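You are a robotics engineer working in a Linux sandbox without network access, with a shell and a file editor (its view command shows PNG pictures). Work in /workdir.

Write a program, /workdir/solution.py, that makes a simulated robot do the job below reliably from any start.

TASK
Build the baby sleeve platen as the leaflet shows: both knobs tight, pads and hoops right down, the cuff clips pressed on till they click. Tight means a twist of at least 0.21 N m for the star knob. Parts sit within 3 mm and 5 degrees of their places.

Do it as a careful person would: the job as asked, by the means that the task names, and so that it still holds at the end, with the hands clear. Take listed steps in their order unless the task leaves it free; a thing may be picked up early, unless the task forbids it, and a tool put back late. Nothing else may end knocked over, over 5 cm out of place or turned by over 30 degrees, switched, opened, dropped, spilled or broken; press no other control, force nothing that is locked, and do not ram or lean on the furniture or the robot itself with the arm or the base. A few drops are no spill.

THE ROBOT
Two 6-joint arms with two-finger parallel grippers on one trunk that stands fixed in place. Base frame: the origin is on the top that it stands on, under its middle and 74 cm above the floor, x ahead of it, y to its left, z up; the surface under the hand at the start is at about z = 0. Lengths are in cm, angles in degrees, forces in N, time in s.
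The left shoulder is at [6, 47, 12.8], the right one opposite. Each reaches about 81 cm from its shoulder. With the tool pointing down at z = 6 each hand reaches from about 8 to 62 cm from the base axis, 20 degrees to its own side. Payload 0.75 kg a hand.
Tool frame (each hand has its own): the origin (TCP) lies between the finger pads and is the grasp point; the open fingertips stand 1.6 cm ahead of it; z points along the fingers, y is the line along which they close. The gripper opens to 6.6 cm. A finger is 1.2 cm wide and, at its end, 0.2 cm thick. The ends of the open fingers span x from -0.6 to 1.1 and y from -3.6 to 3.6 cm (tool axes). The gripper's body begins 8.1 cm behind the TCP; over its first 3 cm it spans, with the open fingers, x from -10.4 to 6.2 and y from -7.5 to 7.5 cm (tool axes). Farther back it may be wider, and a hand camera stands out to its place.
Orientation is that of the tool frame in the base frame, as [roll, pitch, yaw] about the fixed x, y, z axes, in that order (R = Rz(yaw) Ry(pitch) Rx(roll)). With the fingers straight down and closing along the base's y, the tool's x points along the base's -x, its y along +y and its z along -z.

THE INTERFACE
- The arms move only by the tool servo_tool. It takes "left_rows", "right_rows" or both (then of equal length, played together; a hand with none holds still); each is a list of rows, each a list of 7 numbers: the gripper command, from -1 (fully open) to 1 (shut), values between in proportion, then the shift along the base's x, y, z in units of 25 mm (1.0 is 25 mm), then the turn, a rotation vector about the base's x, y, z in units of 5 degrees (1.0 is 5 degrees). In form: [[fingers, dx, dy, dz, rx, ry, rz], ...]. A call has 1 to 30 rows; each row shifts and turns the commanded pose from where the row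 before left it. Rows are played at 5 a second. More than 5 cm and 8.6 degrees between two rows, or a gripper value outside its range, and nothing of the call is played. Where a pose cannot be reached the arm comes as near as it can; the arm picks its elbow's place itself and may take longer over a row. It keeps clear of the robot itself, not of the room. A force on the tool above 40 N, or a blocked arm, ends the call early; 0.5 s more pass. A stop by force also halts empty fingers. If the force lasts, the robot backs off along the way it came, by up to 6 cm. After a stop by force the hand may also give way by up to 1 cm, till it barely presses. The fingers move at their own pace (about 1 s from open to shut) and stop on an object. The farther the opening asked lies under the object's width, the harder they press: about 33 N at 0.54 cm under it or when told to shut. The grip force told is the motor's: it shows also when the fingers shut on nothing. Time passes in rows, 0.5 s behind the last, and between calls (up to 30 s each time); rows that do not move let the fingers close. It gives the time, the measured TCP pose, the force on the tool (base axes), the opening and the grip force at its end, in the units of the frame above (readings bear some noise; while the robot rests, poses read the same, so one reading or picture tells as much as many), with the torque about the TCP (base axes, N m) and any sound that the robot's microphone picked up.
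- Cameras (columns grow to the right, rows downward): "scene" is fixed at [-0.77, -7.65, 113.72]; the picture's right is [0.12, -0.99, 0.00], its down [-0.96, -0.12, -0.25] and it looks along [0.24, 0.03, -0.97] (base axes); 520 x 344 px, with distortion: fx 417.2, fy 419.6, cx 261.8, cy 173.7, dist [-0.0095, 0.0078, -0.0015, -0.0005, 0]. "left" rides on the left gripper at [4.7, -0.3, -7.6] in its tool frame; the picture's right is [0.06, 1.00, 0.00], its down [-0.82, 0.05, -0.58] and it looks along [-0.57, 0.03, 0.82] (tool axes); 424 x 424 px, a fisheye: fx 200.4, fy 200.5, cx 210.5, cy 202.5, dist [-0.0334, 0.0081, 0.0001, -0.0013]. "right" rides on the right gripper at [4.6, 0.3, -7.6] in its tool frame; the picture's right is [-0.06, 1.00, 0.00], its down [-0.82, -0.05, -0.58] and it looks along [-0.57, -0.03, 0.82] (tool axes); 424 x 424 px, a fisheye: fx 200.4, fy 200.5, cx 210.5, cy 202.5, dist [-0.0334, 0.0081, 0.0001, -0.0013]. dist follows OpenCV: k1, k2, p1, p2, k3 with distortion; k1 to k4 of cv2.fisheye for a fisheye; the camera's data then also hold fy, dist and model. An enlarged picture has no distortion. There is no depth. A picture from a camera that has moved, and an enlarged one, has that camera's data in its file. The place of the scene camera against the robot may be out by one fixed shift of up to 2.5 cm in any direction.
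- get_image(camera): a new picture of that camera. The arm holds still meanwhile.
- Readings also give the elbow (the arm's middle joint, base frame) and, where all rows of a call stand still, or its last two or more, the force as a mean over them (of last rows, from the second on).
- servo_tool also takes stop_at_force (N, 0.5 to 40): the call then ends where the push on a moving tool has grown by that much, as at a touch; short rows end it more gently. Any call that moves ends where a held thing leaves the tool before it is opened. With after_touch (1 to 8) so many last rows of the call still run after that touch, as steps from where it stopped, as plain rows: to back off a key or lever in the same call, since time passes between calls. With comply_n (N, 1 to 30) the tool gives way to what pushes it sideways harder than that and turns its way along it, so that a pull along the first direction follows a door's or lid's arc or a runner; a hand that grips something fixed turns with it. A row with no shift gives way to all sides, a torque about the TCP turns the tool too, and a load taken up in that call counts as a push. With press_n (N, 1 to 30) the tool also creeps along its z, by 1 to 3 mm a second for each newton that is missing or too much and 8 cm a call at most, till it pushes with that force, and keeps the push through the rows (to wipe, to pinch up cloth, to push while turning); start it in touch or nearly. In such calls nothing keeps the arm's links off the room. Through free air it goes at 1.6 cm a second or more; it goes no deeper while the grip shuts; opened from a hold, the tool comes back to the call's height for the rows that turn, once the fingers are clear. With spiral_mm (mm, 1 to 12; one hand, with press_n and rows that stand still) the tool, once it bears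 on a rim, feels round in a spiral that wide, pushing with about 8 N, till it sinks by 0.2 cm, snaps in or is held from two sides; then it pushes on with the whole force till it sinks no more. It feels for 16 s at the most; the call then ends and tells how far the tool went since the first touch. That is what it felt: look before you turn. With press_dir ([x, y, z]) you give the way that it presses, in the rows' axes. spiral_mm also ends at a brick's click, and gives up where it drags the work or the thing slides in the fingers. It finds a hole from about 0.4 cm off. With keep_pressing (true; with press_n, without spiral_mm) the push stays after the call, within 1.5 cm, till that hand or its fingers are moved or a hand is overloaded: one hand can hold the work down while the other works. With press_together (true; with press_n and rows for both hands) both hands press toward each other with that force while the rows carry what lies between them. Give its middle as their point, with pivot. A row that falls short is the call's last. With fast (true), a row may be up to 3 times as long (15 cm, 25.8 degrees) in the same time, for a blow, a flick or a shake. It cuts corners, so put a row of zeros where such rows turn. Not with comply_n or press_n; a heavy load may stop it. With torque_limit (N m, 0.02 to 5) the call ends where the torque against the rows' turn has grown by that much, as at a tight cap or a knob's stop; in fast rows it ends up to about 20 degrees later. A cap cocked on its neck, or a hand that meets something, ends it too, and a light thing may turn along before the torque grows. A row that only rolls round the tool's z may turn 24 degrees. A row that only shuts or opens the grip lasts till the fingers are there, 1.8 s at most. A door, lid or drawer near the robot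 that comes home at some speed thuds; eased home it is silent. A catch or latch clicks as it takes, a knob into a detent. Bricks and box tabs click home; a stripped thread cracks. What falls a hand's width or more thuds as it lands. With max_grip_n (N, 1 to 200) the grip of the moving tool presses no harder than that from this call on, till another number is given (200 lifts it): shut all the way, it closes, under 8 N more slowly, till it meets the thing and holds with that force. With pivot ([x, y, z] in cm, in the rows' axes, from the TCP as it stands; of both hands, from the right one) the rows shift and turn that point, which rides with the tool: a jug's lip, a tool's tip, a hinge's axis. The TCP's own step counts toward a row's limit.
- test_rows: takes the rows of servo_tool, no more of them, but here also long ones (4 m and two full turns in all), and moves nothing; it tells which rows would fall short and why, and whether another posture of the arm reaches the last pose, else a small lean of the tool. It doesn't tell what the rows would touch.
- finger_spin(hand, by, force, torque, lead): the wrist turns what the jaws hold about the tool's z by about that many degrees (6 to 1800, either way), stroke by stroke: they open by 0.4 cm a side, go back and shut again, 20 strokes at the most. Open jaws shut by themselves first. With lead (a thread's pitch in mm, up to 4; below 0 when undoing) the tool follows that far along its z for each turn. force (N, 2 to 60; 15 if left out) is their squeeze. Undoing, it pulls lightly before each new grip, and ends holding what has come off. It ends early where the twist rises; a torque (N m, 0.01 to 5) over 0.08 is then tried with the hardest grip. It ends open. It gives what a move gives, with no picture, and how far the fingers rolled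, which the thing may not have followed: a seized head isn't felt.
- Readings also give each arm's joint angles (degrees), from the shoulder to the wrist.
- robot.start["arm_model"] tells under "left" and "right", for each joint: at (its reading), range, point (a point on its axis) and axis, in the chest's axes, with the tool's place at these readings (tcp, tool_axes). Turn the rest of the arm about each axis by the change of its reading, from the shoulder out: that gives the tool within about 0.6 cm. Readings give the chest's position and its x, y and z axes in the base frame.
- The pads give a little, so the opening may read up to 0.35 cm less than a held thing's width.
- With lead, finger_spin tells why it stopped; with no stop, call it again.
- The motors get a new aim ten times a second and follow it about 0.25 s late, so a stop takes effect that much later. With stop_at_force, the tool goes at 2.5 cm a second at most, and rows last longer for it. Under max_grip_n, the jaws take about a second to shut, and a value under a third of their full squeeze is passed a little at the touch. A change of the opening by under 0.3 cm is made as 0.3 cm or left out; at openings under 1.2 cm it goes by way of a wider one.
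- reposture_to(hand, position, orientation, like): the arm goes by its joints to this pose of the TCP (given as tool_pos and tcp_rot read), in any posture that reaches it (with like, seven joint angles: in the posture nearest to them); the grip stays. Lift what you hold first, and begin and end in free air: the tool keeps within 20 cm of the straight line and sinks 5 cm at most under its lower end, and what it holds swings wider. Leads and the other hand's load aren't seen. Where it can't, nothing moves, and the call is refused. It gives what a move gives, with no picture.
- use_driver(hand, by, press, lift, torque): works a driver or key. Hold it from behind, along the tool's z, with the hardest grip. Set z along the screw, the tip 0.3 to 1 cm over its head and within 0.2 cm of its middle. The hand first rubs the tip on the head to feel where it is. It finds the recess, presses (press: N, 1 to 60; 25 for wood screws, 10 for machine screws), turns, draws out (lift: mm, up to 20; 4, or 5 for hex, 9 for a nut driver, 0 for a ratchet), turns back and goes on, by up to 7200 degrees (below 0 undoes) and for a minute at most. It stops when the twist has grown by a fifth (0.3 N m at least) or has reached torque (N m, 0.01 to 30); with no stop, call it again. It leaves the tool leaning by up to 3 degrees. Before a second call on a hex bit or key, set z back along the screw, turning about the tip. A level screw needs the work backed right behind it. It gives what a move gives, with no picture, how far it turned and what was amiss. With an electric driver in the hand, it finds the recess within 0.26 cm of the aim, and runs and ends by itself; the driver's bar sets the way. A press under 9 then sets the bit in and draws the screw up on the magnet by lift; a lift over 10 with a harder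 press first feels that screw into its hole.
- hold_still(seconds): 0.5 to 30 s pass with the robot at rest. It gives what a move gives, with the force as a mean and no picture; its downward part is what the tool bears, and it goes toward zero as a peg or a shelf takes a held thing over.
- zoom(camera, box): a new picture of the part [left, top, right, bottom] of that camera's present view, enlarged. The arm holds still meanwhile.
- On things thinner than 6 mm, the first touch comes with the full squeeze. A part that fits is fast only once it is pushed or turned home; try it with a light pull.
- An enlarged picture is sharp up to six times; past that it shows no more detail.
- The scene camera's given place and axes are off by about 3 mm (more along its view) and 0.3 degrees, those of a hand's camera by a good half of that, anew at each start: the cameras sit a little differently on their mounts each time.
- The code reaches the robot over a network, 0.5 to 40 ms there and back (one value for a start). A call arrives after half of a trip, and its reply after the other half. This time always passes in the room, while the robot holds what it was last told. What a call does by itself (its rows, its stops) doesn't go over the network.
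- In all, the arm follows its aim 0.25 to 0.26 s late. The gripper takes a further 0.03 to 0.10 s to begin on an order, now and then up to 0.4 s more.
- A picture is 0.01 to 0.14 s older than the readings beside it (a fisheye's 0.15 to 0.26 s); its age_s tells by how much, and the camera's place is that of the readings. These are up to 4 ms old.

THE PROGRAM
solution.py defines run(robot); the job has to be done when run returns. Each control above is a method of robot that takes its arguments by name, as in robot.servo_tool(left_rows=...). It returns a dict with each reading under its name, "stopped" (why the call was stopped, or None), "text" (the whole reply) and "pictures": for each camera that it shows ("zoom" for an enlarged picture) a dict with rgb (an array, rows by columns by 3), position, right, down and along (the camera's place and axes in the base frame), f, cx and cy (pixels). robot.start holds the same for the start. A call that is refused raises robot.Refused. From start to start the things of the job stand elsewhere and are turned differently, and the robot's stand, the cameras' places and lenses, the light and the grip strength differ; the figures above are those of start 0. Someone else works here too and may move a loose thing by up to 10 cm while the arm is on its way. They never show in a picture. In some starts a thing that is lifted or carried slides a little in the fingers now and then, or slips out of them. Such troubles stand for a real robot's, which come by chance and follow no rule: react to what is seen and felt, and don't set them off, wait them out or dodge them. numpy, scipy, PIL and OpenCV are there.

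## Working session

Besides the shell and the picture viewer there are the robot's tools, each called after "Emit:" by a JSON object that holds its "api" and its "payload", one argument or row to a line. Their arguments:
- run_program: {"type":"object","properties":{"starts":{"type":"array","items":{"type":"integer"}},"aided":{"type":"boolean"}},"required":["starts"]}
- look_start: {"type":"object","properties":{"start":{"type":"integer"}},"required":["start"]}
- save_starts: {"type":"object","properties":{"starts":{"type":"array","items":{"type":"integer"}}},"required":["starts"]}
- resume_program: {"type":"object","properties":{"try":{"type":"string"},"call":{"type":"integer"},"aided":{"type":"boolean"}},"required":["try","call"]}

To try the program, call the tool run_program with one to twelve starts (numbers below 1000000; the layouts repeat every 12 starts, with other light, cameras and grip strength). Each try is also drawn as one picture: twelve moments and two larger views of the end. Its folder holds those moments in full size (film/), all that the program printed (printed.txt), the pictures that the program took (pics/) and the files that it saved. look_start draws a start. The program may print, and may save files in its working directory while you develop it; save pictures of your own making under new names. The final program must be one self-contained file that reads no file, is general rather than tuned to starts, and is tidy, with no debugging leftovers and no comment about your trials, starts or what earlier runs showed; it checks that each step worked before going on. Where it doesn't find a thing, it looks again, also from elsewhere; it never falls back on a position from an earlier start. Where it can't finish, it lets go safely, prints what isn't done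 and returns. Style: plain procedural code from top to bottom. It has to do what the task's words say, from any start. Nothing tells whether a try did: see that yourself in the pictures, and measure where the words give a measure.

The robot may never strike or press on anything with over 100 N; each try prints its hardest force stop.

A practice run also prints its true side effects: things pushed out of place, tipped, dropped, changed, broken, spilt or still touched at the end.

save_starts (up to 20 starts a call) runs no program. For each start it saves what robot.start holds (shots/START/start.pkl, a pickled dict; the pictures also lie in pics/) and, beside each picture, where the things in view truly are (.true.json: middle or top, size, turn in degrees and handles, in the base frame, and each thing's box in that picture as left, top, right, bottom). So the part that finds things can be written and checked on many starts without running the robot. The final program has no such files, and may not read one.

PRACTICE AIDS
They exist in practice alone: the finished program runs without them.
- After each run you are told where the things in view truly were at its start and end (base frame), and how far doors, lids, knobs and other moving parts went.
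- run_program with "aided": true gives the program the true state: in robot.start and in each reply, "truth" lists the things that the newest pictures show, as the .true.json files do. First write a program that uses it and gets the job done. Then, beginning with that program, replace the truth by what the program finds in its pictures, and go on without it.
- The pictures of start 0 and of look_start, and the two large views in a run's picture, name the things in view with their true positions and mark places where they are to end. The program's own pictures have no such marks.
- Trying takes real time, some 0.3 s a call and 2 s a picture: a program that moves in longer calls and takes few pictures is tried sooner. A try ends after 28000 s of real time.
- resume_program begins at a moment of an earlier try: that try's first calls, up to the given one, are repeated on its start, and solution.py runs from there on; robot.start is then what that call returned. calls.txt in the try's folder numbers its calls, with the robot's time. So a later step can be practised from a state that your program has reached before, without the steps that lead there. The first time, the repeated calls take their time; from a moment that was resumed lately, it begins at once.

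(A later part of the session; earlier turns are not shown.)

Emit:
{"api": "run_program", "payload": {
  "starts": [132,133,134,135,136,137,138,139,140,141,142,143]
}}

```text
start 132: the program ran to its end; ended at 2902 s after 1969 calls; force stops 0; side effects: none; picture: runs/065_start132/film.png
truly, at the start (base frame, cm): platen base middle [20.5, -1.9, 3.2], turned 94.0 degrees; bed riser middle [28.1, 26.2, 1.5], turned -87.0 degrees; sleeve bed middle [18.5, 25.5, 0.8], turned -81.0 degrees; bed pad middle [44.2, 3.2, 0.5], turned -171.0 degrees; small hoop middle [44.4, 30.7, 0.7], turned 171.0 degrees; bed riser middle [1.6, -26.8, 1.5], turned -70.0 degrees; sleeve bed middle [23.1, -33.6, 0.8], turned -85.0 degrees; bed pad middle [34.9, -15.5, 0.5], turned -100.0 degrees; small hoop middle [38.7, -35.5, 0.7], turned 175.0 degrees; bridge bar middle [42.7, -18.2, 0.5], turned -180.0 degrees; cuff clip middle [34.6, 42.1, 0.8], turned -172.0 degrees; star knob middle [46.5, 46.5, 1.2], turned -146.0 degrees; cuff clip middle [38.8, -48.4, 0.8], turned -112.0 degrees; star knob middle [44.9, -48.5, 1.2], turned -3.0 degrees; folded teal shirt middle [36.2, 89.7, 6.5], turned -90.0 degrees
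truly, at the end (base frame, cm): platen base middle [27.6, -2.3, 3.2], turned 81.0 degrees; bed riser middle [32.1, -2.7, 2.5], turned 83.0 degrees; sleeve bed middle [31.5, -6.3, 4.8], turned 82.0 degrees; bed pad middle [30.8, -10.7, 5.7], turned 82.0 degrees; small hoop middle [21.9, -9.3, 5.1], turned 82.0 degrees; bed riser middle [23.2, -1.4, 2.5], turned 81.0 degrees; sleeve bed middle [22.6, -5.0, 4.8], turned 81.0 degrees; bed pad middle [22.0, -9.3, 5.7], turned 81.0 degrees; small hoop middle [30.8, -10.7, 5.1], turned -98.0 degrees; bridge bar middle [28.8, 5.9, 4.9], turned 81.0 degrees; cuff clip middle [32.6, 1.5, 5.8], turned -99.0 degrees; star knob middle [24.3, 6.5, 6.5], turned -6.0 degrees; cuff clip middle [23.8, 2.8, 5.8], turned 81.0 degrees; star knob middle [33.2, 5.2, 6.5], turned 65.0 degrees
Trying again: stopped in row 11 (left hand): the held thing left the tool; the commanded pose is now the measured one
Trying again: the riser slipped out of the fingers
Trying again: stopped in row 6 (right hand): the held thing left the tool; the commanded pose is now the measured one

start 133: the program ran to its end; ended at 2461 s after 1682 calls; force stops 0; side effects: none; picture: runs/065_start133/film.png
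truly, at the start (base frame, cm): platen base middle [20.4, 7.0, 3.2], turned 40.0 degrees; bed riser middle [30.4, 33.6, 1.5], turned -103.0 degrees; sleeve bed middle [11.1, 29.4, 0.8], turned 175.0 degrees; bed pad middle [39.2, 15.0, 0.5], turned -90.0 degrees; small hoop middle [43.1, 33.4, 0.7], turned -129.0 degrees; bed riser middle [28.2, -17.7, 1.5], turned -66.0 degrees; sleeve bed middle [11.4, -26.4, 0.8], turned 122.0 degrees; bed pad middle [37.0, -3.4, 0.5], turned -91.0 degrees; small hoop middle [41.3, -23.0, 0.7], turned 93.0 degrees; bridge bar middle [45.5, 0.8, 0.5], turned 163.0 degrees; cuff clip middle [21.4, 50.2, 0.8], turned 50.0 degrees; star knob middle [42.4, 47.5, 1.2], turned -125.0 degrees; cuff clip middle [28.1, -34.9, 0.8], turned 79.0 degrees; star knob middle [49.5, -36.8, 1.2], turned -111.0 degrees; leaflet middle [63.1, 10.3, 13.3], turned -90.0 degrees
truly, at the end (base frame, cm): platen base middle [26.3, 13.3, 3.2], turned 27.0 degrees; bed riser middle [24.5, 17.4, 2.5], turned 27.0 degrees; sleeve bed middle [21.2, 15.9, 4.8], turned 26.0 degrees; bed pad middle [17.2, 14.0, 5.7], turned -154.0 degrees; small hoop middle [17.3, 14.0, 5.1], turned 26.0 degrees; bed riser middle [28.4, 9.4, 2.5], turned 26.0 degrees; sleeve bed middle [25.4, 7.8, 4.8], turned 27.0 degrees; bed pad middle [21.4, 5.8, 5.7], turned -153.0 degrees; small hoop middle [21.4, 5.8, 5.1], turned -153.0 degrees; bridge bar middle [33.7, 17.0, 4.9], turned -153.0 degrees; cuff clip middle [28.3, 19.4, 5.8], turned -154.0 degrees; star knob middle [31.6, 21.0, 6.5], turned 19.0 degrees; cuff clip middle [32.4, 11.3, 5.8], turned 26.0 degrees; star knob middle [35.7, 13.0, 6.5], turned -146.0 degrees

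start 134: the program ran to its end; ended at 3578 s after 2276 calls; force stops 0; side effects: none; picture: runs/065_start134/film.png
truly, at the start (base frame, cm): platen base middle [23.8, -4.0, 3.2], turned -88.0 degrees; bed riser middle [28.8, 20.1, 1.5], turned -87.0 degrees; sleeve bed middle [15.2, 24.6, 0.8], turned 57.0 degrees; bed pad middle [37.2, 1.1, 0.5], turned -92.0 degrees; small hoop middle [46.9, 16.3, 0.7], turned -86.0 degrees; bed riser middle [4.2, -25.4, 1.5], turned -106.0 degrees; sleeve bed middle [22.7, -34.1, 0.8], turned -102.0 degrees; bed pad middle [42.9, -21.4, 0.5], turned -125.0 degrees; small hoop middle [52.2, -38.2, 0.7], turned -166.0 degrees; bridge bar middle [43.8, -2.4, 0.5], turned 4.0 degrees; cuff clip middle [33.2, 39.0, 1.4], turned -116.0 degrees; star knob middle [43.5, 35.5, 1.2], turned 16.0 degrees; cuff clip middle [34.4, -42.0, 0.8], turned 95.0 degrees; star knob middle [40.8, -55.0, 1.2], turned 36.0 degrees
truly, at the end (base frame, cm): platen base middle [23.8, -4.1, 3.2], turned -88.0 degrees; bed riser middle [19.3, -4.5, 2.5], turned -88.0 degrees; sleeve bed middle [28.2, -0.5, 4.8], turned -88.0 degrees; bed pad middle [19.1, 3.5, 5.7], turned -88.0 degrees; small hoop middle [19.1, 3.5, 5.1], turned -88.0 degrees; bed riser middle [28.2, -4.2, 2.5], turned -88.0 degrees; sleeve bed middle [19.2, -0.9, 4.8], turned -88.0 degrees; bed pad middle [28.0, 3.9, 5.7], turned -88.0 degrees; small hoop middle [28.0, 3.9, 5.1], turned 92.0 degrees; bridge bar middle [24.1, -12.3, 4.9], turned 92.0 degrees; cuff clip middle [28.5, -8.4, 5.8], turned 92.0 degrees; star knob middle [28.6, -12.1, 6.5], turned -112.0 degrees; cuff clip middle [19.5, -8.8, 5.8], turned -88.0 degrees; star knob middle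 [19.6, -12.5, 6.5], turned -103.0 degrees
Trying again: the clip is not where it was
Trying again: the fingers missed the clip
Trying again: the hand can't get to the clip
Trying again: the clip is not where it was
Trying again: the fingers missed the clip

start 135: the program ran to its end; ended at 8984 s after 4874 calls; force stops 1, the hardest at 45 N; side effects: none; picture: runs/065_start135/film.png
truly, at the start (base frame, cm): platen base middle [23.4, 2.1, 3.2], turned -7.0 degrees; bed riser middle [31.5, 22.1, 1.5], turned -91.0 degrees; sleeve bed middle [17.5, 29.7, 0.8], turned -103.0 degrees; bed pad middle [41.4, 2.3, 0.5], turned -67.0 degrees; small hoop middle [40.2, 28.1, 0.7], turned -99.0 degrees; bed riser middle [27.5, -27.9, 1.5], turned -82.0 degrees; sleeve bed middle [7.8, -22.2, 0.8], turned 109.0 degrees; bed pad middle [51.6, -11.4, 0.5], turned 92.0 degrees; small hoop middle [43.3, -26.3, 0.7], turned -12.0 degrees; bridge bar middle [49.1, 5.1, 0.5], turned 173.0 degrees; cuff clip middle [29.0, 40.4, 0.8], turned 53.0 degrees; star knob middle [33.4, 47.1, 1.2], turned -167.0 degrees; cuff clip middle [21.7, -46.4, 0.8], turned 156.0 degrees; star knob middle [41.4, -37.4, 1.2], turned 0.0 degrees; leaflet middle [65.7, -7.2, 13.3], turned -92.0 degrees
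truly, at the end (base frame, cm): platen base middle [23.3, 2.1, 3.2], turned -7.0 degrees; bed riser middle [24.1, 6.6, 2.5], turned -8.0 degrees; sleeve bed middle [20.5, 7.0, 4.8], turned -7.0 degrees; bed pad middle [16.1, 7.6, 5.7], turned 172.0 degrees; small hoop middle [40.2, 28.1, 0.7], turned -99.0 degrees; bed riser middle [22.9, -2.4, 2.5], turned -7.0 degrees; sleeve bed middle [19.4, -1.9, 4.8], turned -7.0 degrees; bed pad middle [31.3, 2.6, 5.9], turned 150.0 degrees; small hoop middle [43.3, -26.3, 0.7], turned -12.0 degrees; bridge bar middle [31.5, 1.0, 4.9], turned 172.0 degrees; cuff clip middle [29.0, 40.4, 0.8], turned 53.0 degrees; star knob middle [32.1, 5.5, 6.5], turned 124.0 degrees; cuff clip middle [21.7, -46.4, 0.8], turned 156.0 degrees; star knob middle [30.9, -3.4, 6.5], turned -98.0 degrees
gain: the hand can't get to the pad
Trying again: the hand can't get to the pad
Trying again: stopped in row 3 (left hand): the force on the tool changed by as much as was asked; the commanded pose now lies on the row's line, as far along as the tool got
Trying again: the hand can't get to the pad
Trying again: the hand can't get to the pad
Trying again: the hand can't get to the pad
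Trying again: the hand can't get to the pad
Trying again: stopped in row 3 (left hand): the force on the tool changed by as much as was asked; the commanded pose now lies on the row's line, as far along as the tool got
Trying again: the hand can't get to the pad
Trying again: stopped in row 3 (left hand): the force on the tool changed by as much as was asked; the commanded pose now lies on the row's line, as far along as the tool got
Trying again: the hand can't get to the pad
Trying again: stopped in row 3 (left hand): the force on the tool changed by as much as was asked; the commanded pose now lies on the row's line, as far along as the tool got
Trying again: the hand can't get to the pad
Trying again: the hand can't get to the pad
Trying again: stopped in row 3 (left hand): the force on the tool changed by as much as was asked; the commanded pose now lies on the row's line, as far along as the tool got
Trying again: the hand can't get to the pad
Trying again: the hand can't get to the pad
Trying again: the hand can't get to the pad
Trying again: the hand can't get to the pad
Trying again: stopped in row 3 (left hand): the force on the tool changed by as much as was asked; the commanded pose now lies on the row's line, as far along as the tool got
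Trying again: the hand can't get to the pad
Trying again: stopped in row 3 (left hand): the force on the tool changed by as much as was asked; the commanded pose now lies on the row's line, as far along as the tool got
Trying again: stopped in row 3 (left hand): the force on the tool changed by as much as was asked; the commanded pose now lies on the row's line, as far along as the tool got
Trying again: the hand can't get to the pad
Trying again: the hand can't get to the pad
Trying again: stopped in row 3 (left hand): the force on the tool changed by as much as was asked; the commanded pose now lies on the row's line, as far along as the tool got
Not done: 1 of the pads, not built in or not seen to be home
Not done: 2 of the hoops, not built in or not seen to be home
Not done: 2 of the clips, not built in or not seen to be home

start 136: the program ran to its end; ended at 3017 s after 1924 calls; force stops 0; side effects: none; picture: runs/065_start136/film.png
truly, at the start (base frame, cm): platen base middle [23.4, 5.0, 3.2], turned -86.0 degrees; bed riser middle [46.5, 32.7, 1.5], turned -106.0 degrees; sleeve bed middle [3.3, 22.7, 0.8], turned 114.0 degrees; bed pad middle [48.6, 12.5, 0.5], turned -97.0 degrees; small hoop middle [29.3, 34.6, 0.7], turned -102.0 degrees; bed riser middle [29.2, -22.9, 1.5], turned -85.0 degrees; sleeve bed middle [9.4, -28.1, 0.8], turned -52.0 degrees; bed pad middle [45.6, -15.2, 0.5], turned 86.0 degrees; small hoop middle [36.1, -20.9, 0.7], turned -91.0 degrees; bridge bar middle [38.5, 16.5, 0.5], turned -178.0 degrees; cuff clip middle [25.2, 48.1, 0.8], turned 64.0 degrees; star knob middle [41.7, 46.6, 1.2], turned 174.0 degrees; cuff clip middle [25.2, -41.6, 0.8], turned 157.0 degrees; star knob middle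 [60.3, -28.0, 1.2], turned -18.0 degrees; leaflet middle [65.1, 3.5, 13.3], turned -92.0 degrees
truly, at the end (base frame, cm): platen base middle [23.8, 4.9, 3.2], turned -88.0 degrees; bed riser middle [19.3, 4.5, 2.5], turned -88.0 degrees; sleeve bed middle [28.2, 8.3, 4.8], turned -88.0 degrees; bed pad middle [19.0, 12.4, 5.7], turned -88.0 degrees; small hoop middle [19.0, 12.4, 5.1], turned -88.0 degrees; bed riser middle [28.4, 4.7, 2.5], turned -88.0 degrees; sleeve bed middle [19.2, 8.0, 4.8], turned -88.0 degrees; bed pad middle [28.1, 12.7, 5.7], turned 92.0 degrees; small hoop middle [28.1, 12.7, 5.1], turned -88.0 degrees; bridge bar middle [24.2, -3.4, 4.9], turned 92.0 degrees; cuff clip middle [28.5, 0.4, 5.8], turned 92.0 degrees; star knob middle [28.6, -3.3, 6.5], turned 109.0 degrees; cuff clip middle [19.4, 0.1, 5.8], turned -88.0 degrees; star knob middle [19.6, -3.5, 6.5], turned -123.0 degrees
Trying again: the bed is not where it was
Trying again: stopped in row 4 (right hand): the held thing left the tool; the commanded pose is now the measured one

start 137: the program ran to its end; ended at 2943 s after 1990 calls; force stops 0; side effects: none; picture: runs/065_start137/film.png
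truly, at the start (base frame, cm): platen base middle [25.5, 1.7, 3.2], turned -90.0 degrees; bed riser middle [30.7, 29.5, 1.5], turned -100.0 degrees; sleeve bed middle [12.8, 26.9, 0.8], turned 57.0 degrees; bed pad middle [36.5, 8.6, 0.5], turned -89.0 degrees; small hoop middle [49.6, 29.8, 0.7], turned 84.0 degrees; bed riser middle [29.6, -20.3, 1.5], turned -96.0 degrees; sleeve bed middle [20.0, -24.3, 0.8], turned -92.0 degrees; bed pad middle [45.2, -7.7, 0.5], turned 55.0 degrees; small hoop middle [45.2, -26.1, 0.7], turned 179.0 degrees; bridge bar middle [45.6, 8.9, 0.5], turned -29.0 degrees; cuff clip middle [23.2, 50.2, 0.8], turned -135.0 degrees; star knob middle [33.2, 43.9, 1.2], turned -3.0 degrees; cuff clip middle [30.7, -34.4, 0.8], turned 153.0 degrees; star knob middle [39.1, -39.4, 1.2], turned 10.0 degrees; leaflet middle [65.8, -4.2, 13.3], turned -92.0 degrees
truly, at the end (base frame, cm): platen base middle [25.5, 1.7, 3.2], turned -90.0 degrees; bed riser middle [20.9, 1.5, 2.5], turned -90.0 degrees; sleeve bed middle [21.0, 5.0, 4.8], turned -90.0 degrees; bed pad middle [30.0, 9.5, 5.7], turned -90.0 degrees; small hoop middle [21.0, 9.5, 5.1], turned 90.0 degrees; bed riser middle [30.0, 1.5, 2.5], turned -90.0 degrees; sleeve bed middle [29.9, 5.1, 4.8], turned -90.0 degrees; bed pad middle [21.0, 9.4, 5.7], turned 90.0 degrees; small hoop middle [30.0, 9.5, 5.1], turned -90.0 degrees; bridge bar middle [25.5, -6.6, 4.9], turned 90.0 degrees; cuff clip middle [21.0, -2.9, 5.8], turned -90.0 degrees; star knob middle [20.9, -6.5, 6.5], turned 177.0 degrees; cuff clip middle [29.9, -2.8, 5.8], turned -90.0 degrees; star knob middle [29.9, -6.6, 6.5], turned 178.0 degrees
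Trying again: stopped in row 7 (left hand): the held thing left the tool; the commanded pose is now the measured one
Trying again: the riser lies another way round
Trying again: the riser lies another way round
Trying again: stopped in row 7 (left hand): the held thing left the tool; the commanded pose is now the measured one
Trying again: the bed won't go onto its seat
Trying again: stopped in row 6 (right hand): the held thing left the tool; the commanded pose is now the measured one
Trying again: stopped in row 7 (left hand): the held thing left the tool; the commanded pose is now the measured one

start 138: the program ran to its end; ended at 3557 s after 2399 calls; force stops 0; side effects: none; picture: runs/065_start138/film.png
truly, at the start (base frame, cm): platen base middle [21.4, -6.2, 3.2], turned 2.0 degrees; bed riser middle [22.7, 9.1, 1.5], turned -152.0 degrees; sleeve bed middle [10.6, 29.5, 0.8], turned 156.0 degrees; bed pad middle [39.4, 7.9, 0.5], turned -84.0 degrees; small hoop middle [45.7, 25.1, 0.7], turned 170.0 degrees; bed riser middle [29.8, -26.8, 1.5], turned -90.0 degrees; sleeve bed middle [12.2, -29.9, 0.8], turned 175.0 degrees; bed pad middle [45.4, -17.4, 0.5], turned 7.0 degrees; small hoop middle [39.2, -32.5, 0.7], turned 68.0 degrees; bridge bar middle [41.5, -8.9, 0.5], turned -117.0 degrees; cuff clip middle [32.2, 43.6, 0.8], turned 17.0 degrees; star knob middle [32.6, 32.1, 1.2], turned -65.0 degrees; cuff clip middle [28.2, -40.5, 0.8], turned -71.0 degrees; star knob middle [35.4, -45.5, 1.2], turned 59.0 degrees; leaflet middle [64.5, -11.9, 13.3], turned -88.0 degrees
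truly, at the end (base frame, cm): platen base middle [21.9, -8.9, 3.2], turned -4.0 degrees; bed riser middle [22.5, -4.4, 2.5], turned -4.0 degrees; sleeve bed middle [18.9, -4.2, 4.8], turned -4.0 degrees; bed pad middle [14.5, -3.9, 5.7], turned -4.0 degrees; small hoop middle [14.4, -3.9, 5.1], turned -3.0 degrees; bed riser middle [21.8, -13.4, 2.5], turned -4.0 degrees; sleeve bed middle [18.3, -13.0, 4.8], turned -4.0 degrees; bed pad middle [13.9, -12.8, 5.7], turned 176.0 degrees; small hoop middle [13.9, -12.8, 5.1], turned -4.0 degrees; bridge bar middle [30.0, -9.4, 4.9], turned 176.0 degrees; cuff clip middle [26.8, -4.7, 5.8], turned -4.0 degrees; star knob middle [30.4, -4.9, 6.5], turned -31.0 degrees; cuff clip middle [26.2, -13.6, 5.8], turned 176.0 degrees; star knob middle [29.8, -13.9, 6.5], turned -29.0 degrees
Trying again: the pad slipped out of the fingers
Trying again: the base won't slide
Trying again: the base won't slide
Trying again: stopped in row 13 (left hand): the held thing left the tool; the commanded pose is now the measured one
Trying again: the bed won't go onto its seat
Trying again: stopped in row 6 (right hand): the held thing left the tool; the commanded pose is now the measured one
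Trying again: stopped in row 22 (right hand): the held thing left the tool; the commanded pose is now the measured one
Trying again: stopped in row 22 (right hand): the held thing left the tool; the commanded pose is now the measured one
Trying again: the hoop is not where it was
Trying again: stopped in row 7 (left hand): the held thing left the tool; the commanded pose is now the measured one

start 139: the program ran to its end; ended at 2672 s after 1783 calls; force stops 0; side effects: none; picture: runs/065_start139/film.png
truly, at the start (base frame, cm): platen base middle [19.6, 2.0, 3.2], turned 122.0 degrees; bed riser middle [7.0, 26.5, 1.5], turned 112.0 degrees; sleeve bed middle [22.9, 31.8, 0.8], turned -93.0 degrees; bed pad middle [42.9, 14.0, 0.5], turned -87.0 degrees; small hoop middle [38.7, 33.7, 0.7], turned -146.0 degrees; bed riser middle [44.5, -25.6, 1.5], turned -83.0 degrees; sleeve bed middle [13.5, -27.3, 0.8], turned -51.0 degrees; bed pad middle [36.1, -5.4, 0.5], turned -90.0 degrees; small hoop middle [33.3, -23.3, 0.7], turned -91.0 degrees; bridge bar middle [44.6, -7.4, 0.5], turned -22.0 degrees; cuff clip middle [47.2, 51.3, 0.8], turned -61.0 degrees; star knob middle [34.4, 49.3, 1.2], turned -142.0 degrees; cuff clip middle [27.8, -41.4, 0.8], turned 177.0 degrees; star knob middle [46.1, -41.4, 1.2], turned 158.0 degrees; leaflet middle [60.7, 1.9, 13.3], turned -90.0 degrees
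truly, at the end (base frame, cm): platen base middle [25.9, 5.9, 3.2], turned 114.0 degrees; bed riser middle [29.9, 8.0, 2.5], turned 114.0 degrees; sleeve bed middle [31.4, 4.7, 4.8], turned 114.0 degrees; bed pad middle [24.9, -2.8, 5.7], turned 114.0 degrees; small hoop middle [33.2, 0.7, 5.1], turned -66.0 degrees; bed riser middle [21.7, 4.4, 2.5], turned 114.0 degrees; sleeve bed middle [23.1, 1.1, 4.8], turned 114.0 degrees; bed pad middle [33.2, 0.7, 5.7], turned 114.0 degrees; small hoop middle [24.9, -2.8, 5.1], turned -66.0 degrees; bridge bar middle [22.5, 13.5, 4.9], turned -67.0 degrees; cuff clip middle [28.1, 11.9, 5.8], turned -66.0 degrees; star knob middle [26.7, 15.3, 6.5], turned -117.0 degrees; cuff clip middle [19.9, 8.4, 5.8], turned -66.0 degrees; star knob middle [18.4, 11.7, 6.5], turned 152.0 degrees
Trying again: the pad is not where it was

start 140: the program ran to its end; ended at 2494 s after 1608 calls; force stops 0; side effects: none; picture: runs/065_start140/film.png
truly, at the start (base frame, cm): platen base middle [25.5, 3.8, 3.2], turned -87.0 degrees; bed riser middle [48.1, 22.3, 1.5], turned -82.0 degrees; sleeve bed middle [8.2, 28.6, 0.8], turned -130.0 degrees; bed pad middle [28.3, 26.4, 0.5], turned -98.0 degrees; small hoop middle [38.7, 33.1, 0.7], turned -94.0 degrees; bed riser middle [27.5, -20.5, 1.5], turned -63.0 degrees; sleeve bed middle [11.6, -23.9, 0.8], turned 116.0 degrees; bed pad middle [38.0, -1.8, 0.5], turned -90.0 degrees; small hoop middle [55.4, -24.6, 0.7], turned -54.0 degrees; bridge bar middle [44.8, 3.9, 0.5], turned 20.0 degrees; cuff clip middle [27.7, 39.8, 0.8], turned -53.0 degrees; star knob middle [57.6, 35.9, 1.2], turned 55.0 degrees; cuff clip middle [35.4, -41.3, 0.8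], turned -43.0 degrees; star knob middle [27.3, -42.1, 1.2], turned 5.0 degrees; leaflet middle [63.2, 7.0, 13.3], turned -87.0 degrees
truly, at the end (base frame, cm): platen base middle [25.5, 3.8, 3.2], turned -87.0 degrees; bed riser middle [21.0, 3.3, 2.5], turned -88.0 degrees; sleeve bed middle [20.8, 7.0, 4.8], turned -88.0 degrees; bed pad middle [29.6, 11.7, 5.7], turned -87.0 degrees; small hoop middle [20.6, 11.3, 5.1], turned -88.0 degrees; bed riser middle [29.9, 3.8, 2.5], turned -87.0 degrees; sleeve bed middle [29.8, 7.4, 4.8], turned -88.0 degrees; bed pad middle [20.6, 11.4, 5.7], turned -88.0 degrees; small hoop middle [29.6, 11.8, 5.1], turned -87.0 degrees; bridge bar middle [25.9, -4.5, 4.9], turned -88.0 degrees; cuff clip middle [30.1, -0.5, 5.8], turned 92.0 degrees; star knob middle [21.3, -4.6, 6.5], turned 41.0 degrees; cuff clip middle [21.1, -0.9, 5.8], turned -88.0 degrees; star knob middle [30.3, -4.2, 6.5], turned -176.0 degrees
Trying again: stopped in row 6 (right hand): the held thing left the tool; the commanded pose is now the measured one
Trying again: the hand can't get to the bed
Trying again: stopped in row 5 (left hand): the held thing left the tool; the commanded pose is now the measured one

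start 141: the program ran to its end; ended at 3556 s after 2437 calls; force stops 0; side effects: none; picture: runs/065_start141/film.png
truly, at the start (base frame, cm): platen base middle [24.5, -0.1, 3.2], turned -87.0 degrees; bed riser middle [9.3, 5.1, 1.5], turned -92.0 degrees; sleeve bed middle [8.3, 29.1, 0.8], turned 19.0 degrees; bed pad middle [37.2, 9.2, 0.5], turned -85.0 degrees; small hoop middle [44.4, 19.4, 0.7], turned 92.0 degrees; bed riser middle [25.5, -28.8, 1.5], turned -78.0 degrees; sleeve bed middle [6.7, -21.9, 0.8], turned -107.0 degrees; bed pad middle [45.2, -12.1, 0.5], turned 6.0 degrees; small hoop middle [39.9, -28.2, 0.7], turned -112.0 degrees; bridge bar middle [45.1, -5.5, 0.5], turned 78.0 degrees; cuff clip middle [34.7, 23.7, 0.8], turned 42.0 degrees; star knob middle [25.3, 35.6, 1.2], turned 129.0 degrees; cuff clip middle [26.9, -46.7, 0.8], turned -32.0 degrees; star knob middle [46.0, -50.2, 1.2], turned -47.0 degrees; leaflet middle [65.5, -1.7, 13.3], turned -93.0 degrees
truly, at the end (base frame, cm): platen base middle [24.4, -0.1, 3.2], turned -87.0 degrees; bed riser middle [20.0, -0.6, 2.5], turned -87.0 degrees; sleeve bed middle [19.8, 2.9, 4.8], turned -87.0 degrees; bed pad middle [19.5, 7.3, 5.7], turned -87.0 degrees; small hoop middle [19.5, 7.4, 5.1], turned 93.0 degrees; bed riser middle [29.0, -0.1, 2.5], turned -87.0 degrees; sleeve bed middle [28.7, 3.4, 4.8], turned -86.0 degrees; bed pad middle [28.5, 7.8, 5.7], turned 94.0 degrees; small hoop middle [28.5, 7.8, 5.1], turned -86.0 degrees; bridge bar middle [25.0, -8.3, 4.9], turned 93.0 degrees; cuff clip middle [20.3, -5.0, 5.8], turned 93.0 degrees; star knob middle [20.4, -8.6, 6.5], turned -35.0 degrees; cuff clip middle [29.2, -4.5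, 5.8], turned 93.0 degrees; star knob middle [29.4, -8.1, 6.5], turned 110.0 degrees
Trying again: out of reach
Trying again: stopped in row 22 (right hand): the held thing left the tool; the commanded pose is now the measured one
Trying again: the hand can't get to the bed
Trying again: the hand can't get to the bed
Trying again: the hand can't get to the bed
Trying again: the hand can't get to the bed
Trying again: the hand can't get to the bed
Trying again: the hand can't get to the bed
Trying again: the hand can't get to the bed
Trying again: the hand can't get to the bed
Trying again: the hand can't get to the bed
Trying again: the hand can't get to the bed
Trying again: the hand can't get to the bed
Trying again: the hand can't get to the bed
Trying again: the hand can't get to the bed
Trying again: the hand can't get to the bed
Trying again: the hand can't get to the bed

start 142: the program ran to its end; ended at 2725 s after 1783 calls; force stops 0; side effects: none; picture: runs/065_start142/film.png
truly, at the start (base frame, cm): platen base middle [26.2, -1.1, 3.2], turned -94.0 degrees; bed riser middle [9.1, 18.9, 1.5], turned 88.0 degrees; sleeve bed middle [23.6, 29.4, 0.8], turned -92.0 degrees; bed pad middle [45.5, 9.4, 0.5], turned 120.0 degrees; small hoop middle [51.0, 31.0, 0.7], turned 107.0 degrees; bed riser middle [18.9, -25.0, 1.5], turned -71.0 degrees; sleeve bed middle [3.7, -22.8, 0.8], turned 75.0 degrees; bed pad middle [38.0, -11.8, 0.5], turned -90.0 degrees; small hoop middle [45.6, -35.1, 0.7], turned -122.0 degrees; bridge bar middle [43.0, -17.3, 0.5], turned -5.0 degrees; cuff clip middle [34.9, 36.9, 0.8], turned 172.0 degrees; star knob middle [37.1, 27.2, 1.2], turned -173.0 degrees; cuff clip middle [39.1, -52.3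, 0.8], turned -38.0 degrees; star knob middle [22.4, -42.1, 1.2], turned 179.0 degrees; folded teal shirt middle [36.2, 89.7, 6.5], turned -90.0 degrees
truly, at the end (base frame, cm): platen base middle [26.2, -1.2, 3.2], turned -94.0 degrees; bed riser middle [30.7, -1.8, 2.5], turned -94.0 degrees; sleeve bed middle [31.0, 1.8, 4.8], turned -94.0 degrees; bed pad middle [22.3, 7.0, 5.7], turned -94.0 degrees; small hoop middle [22.2, 7.0, 5.1], turned 86.0 degrees; bed riser middle [21.8, -1.0, 2.5], turned -94.0 degrees; sleeve bed middle [21.9, 2.6, 4.8], turned -94.0 degrees; bed pad middle [31.3, 6.2, 5.7], turned -93.0 degrees; small hoop middle [31.2, 6.1, 5.1], turned -94.0 degrees; bridge bar middle [25.6, -9.4, 4.9], turned -94.0 degrees; cuff clip middle [21.3, -5.3, 5.8], turned 86.0 degrees; star knob middle [30.1, -9.7, 6.5], turned 32.0 degrees; cuff clip middle [30.4, -6.1, 5.8], turned -94.0 degrees; star knob middle [21.1, -9.1, 6.5], turned -107.0 degrees
Trying again: the hand can't get to the bed
Trying again: the hand can't get to the bed

start 143: the program ran to its end; ended at 2741 s after 1842 calls; force stops 0; side effects: none; picture: runs/065_start143/film.png
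truly, at the start (base frame, cm): platen base middle [17.3, 3.1, 3.2], turned 108.0 degrees; bed riser middle [29.7, 29.1, 1.5], turned -84.0 degrees; sleeve bed middle [20.4, 31.9, 0.8], turned -99.0 degrees; bed pad middle [32.0, 2.2, 0.5], turned -86.0 degrees; small hoop middle [42.5, 29.8, 0.7], turned -145.0 degrees; bed riser middle [45.4, -15.2, 1.5], turned -76.0 degrees; sleeve bed middle [50.3, -41.1, 0.8], turned -97.0 degrees; bed pad middle [38.0, -6.8, 0.5], turned -90.0 degrees; small hoop middle [31.0, -24.7, 0.7], turned -88.0 degrees; bridge bar middle [46.7, 4.8, 0.5], turned -141.0 degrees; cuff clip middle [42.8, 46.8, 0.8], turned -92.0 degrees; star knob middle [31.5, 42.9, 1.2], turned 140.0 degrees; cuff clip middle [14.1, -36.0, 0.8], turned 34.0 degrees; star knob middle [37.5, -49.8, 1.2], turned 32.0 degrees; leaflet middle [65.7, 4.9, 13.3], turned -89.0 degrees
truly, at the end (base frame, cm): platen base middle [24.3, 11.8, 3.2], turned 110.0 degrees; bed riser middle [28.5, 13.5, 2.5], turned 110.0 degrees; sleeve bed middle [29.6, 10.2, 4.8], turned 110.0 degrees; bed pad middle [31.2, 6.1, 5.7], turned -70.0 degrees; small hoop middle [31.1, 6.1, 5.1], turned -70.0 degrees; bed riser middle [19.9, 10.4, 2.5], turned 109.0 degrees; sleeve bed middle [21.2, 7.2, 4.8], turned 110.0 degrees; bed pad middle [22.6, 3.1, 5.7], turned -70.0 degrees; small hoop middle [22.7, 3.0, 5.1], turned -70.0 degrees; bridge bar middle [21.6, 19.5, 4.9], turned 110.0 degrees; cuff clip middle [18.4, 14.6, 5.8], turned -70.0 degrees; star knob middle [17.2, 18.0, 6.6], turned -110.0 degrees; cuff clip middle [26.9, 17.6, 5.8], turned -70.0 degrees; star knob middle [25.7, 21.0, 6.6], turned 176.0 degrees
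Trying again: the riser lies another way round
Trying again: the riser is not where it was
```

```bash
cd /workdir; cmp solution.py runs/065_start143/solution.py && echo same as run; grep -c "# dev\|open(\|pickle" solution.py; head -5 runs/065_start135/printed.txt | cut -c1-140; for s in 132 133 134 135 136 137 138 139 140 141 142 143; do echo -n "$s:$(grep -c 'left the tool\|slipped out' runs/065_start$s/printed.txt) "; done
```

```text
same as run
0
Trying again: stopped in row 11 (right hand): the held thing left the tool; the commanded pose is now the measured one
Trying again: the hand can't get to the pad
Trying again: stopped in row 3 (left hand): the force on the tool changed by as much as was asked; the commanded pose now lies on the row's 
Trying again: stopped in row 3 (left hand): the force on the tool changed by as much as was asked; the commanded pose now lies on the row's 
Trying again: the hand can't get to the pad
132:3 133:0 134:0 135:1 136:1 137:4 138:6 139:0 140:2 141:1 142:0 143:0 
```

View /workdir/runs/065_start135/film.png

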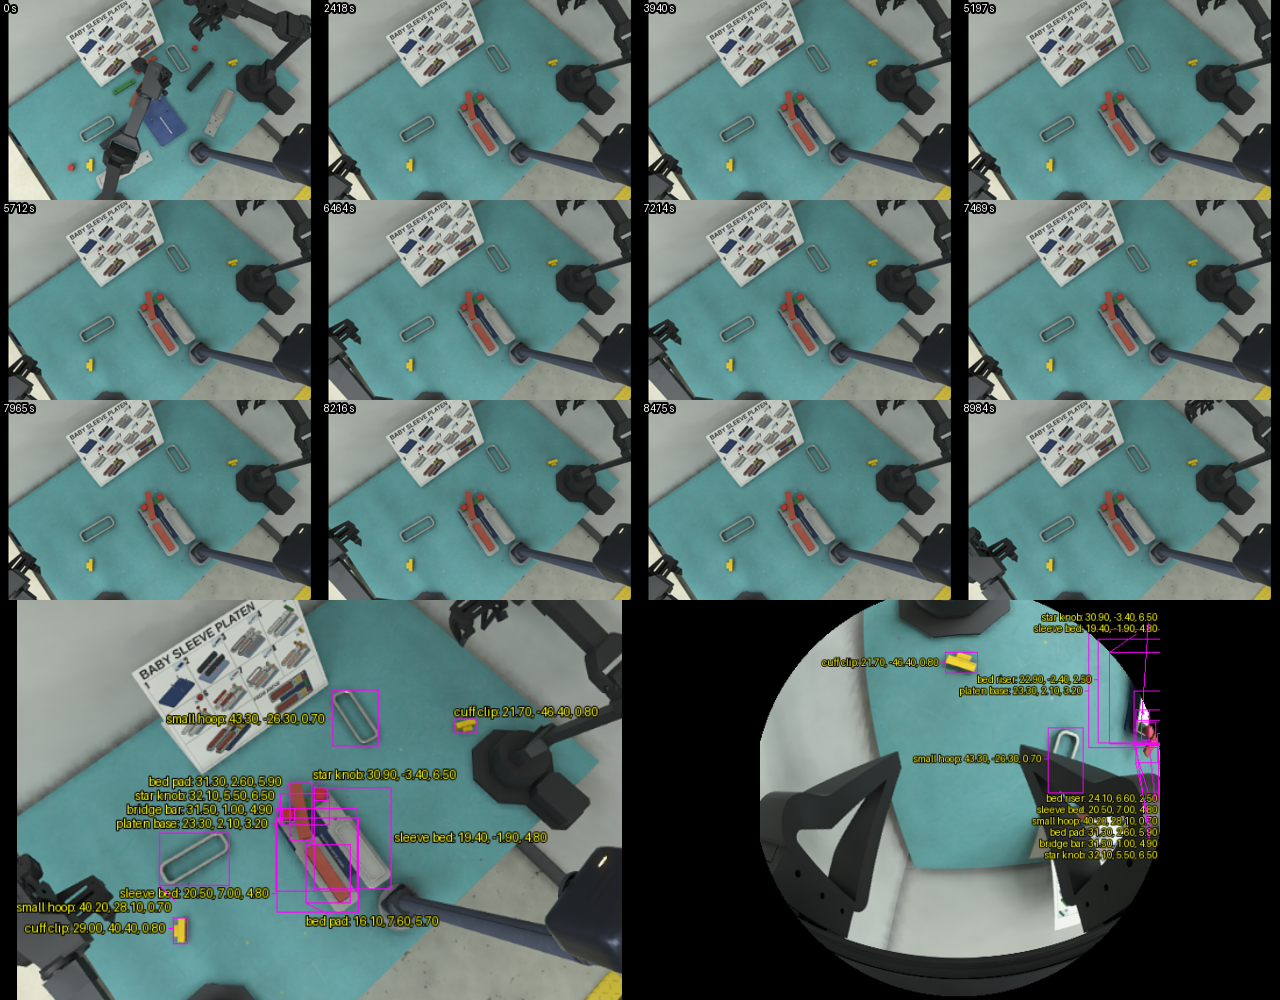

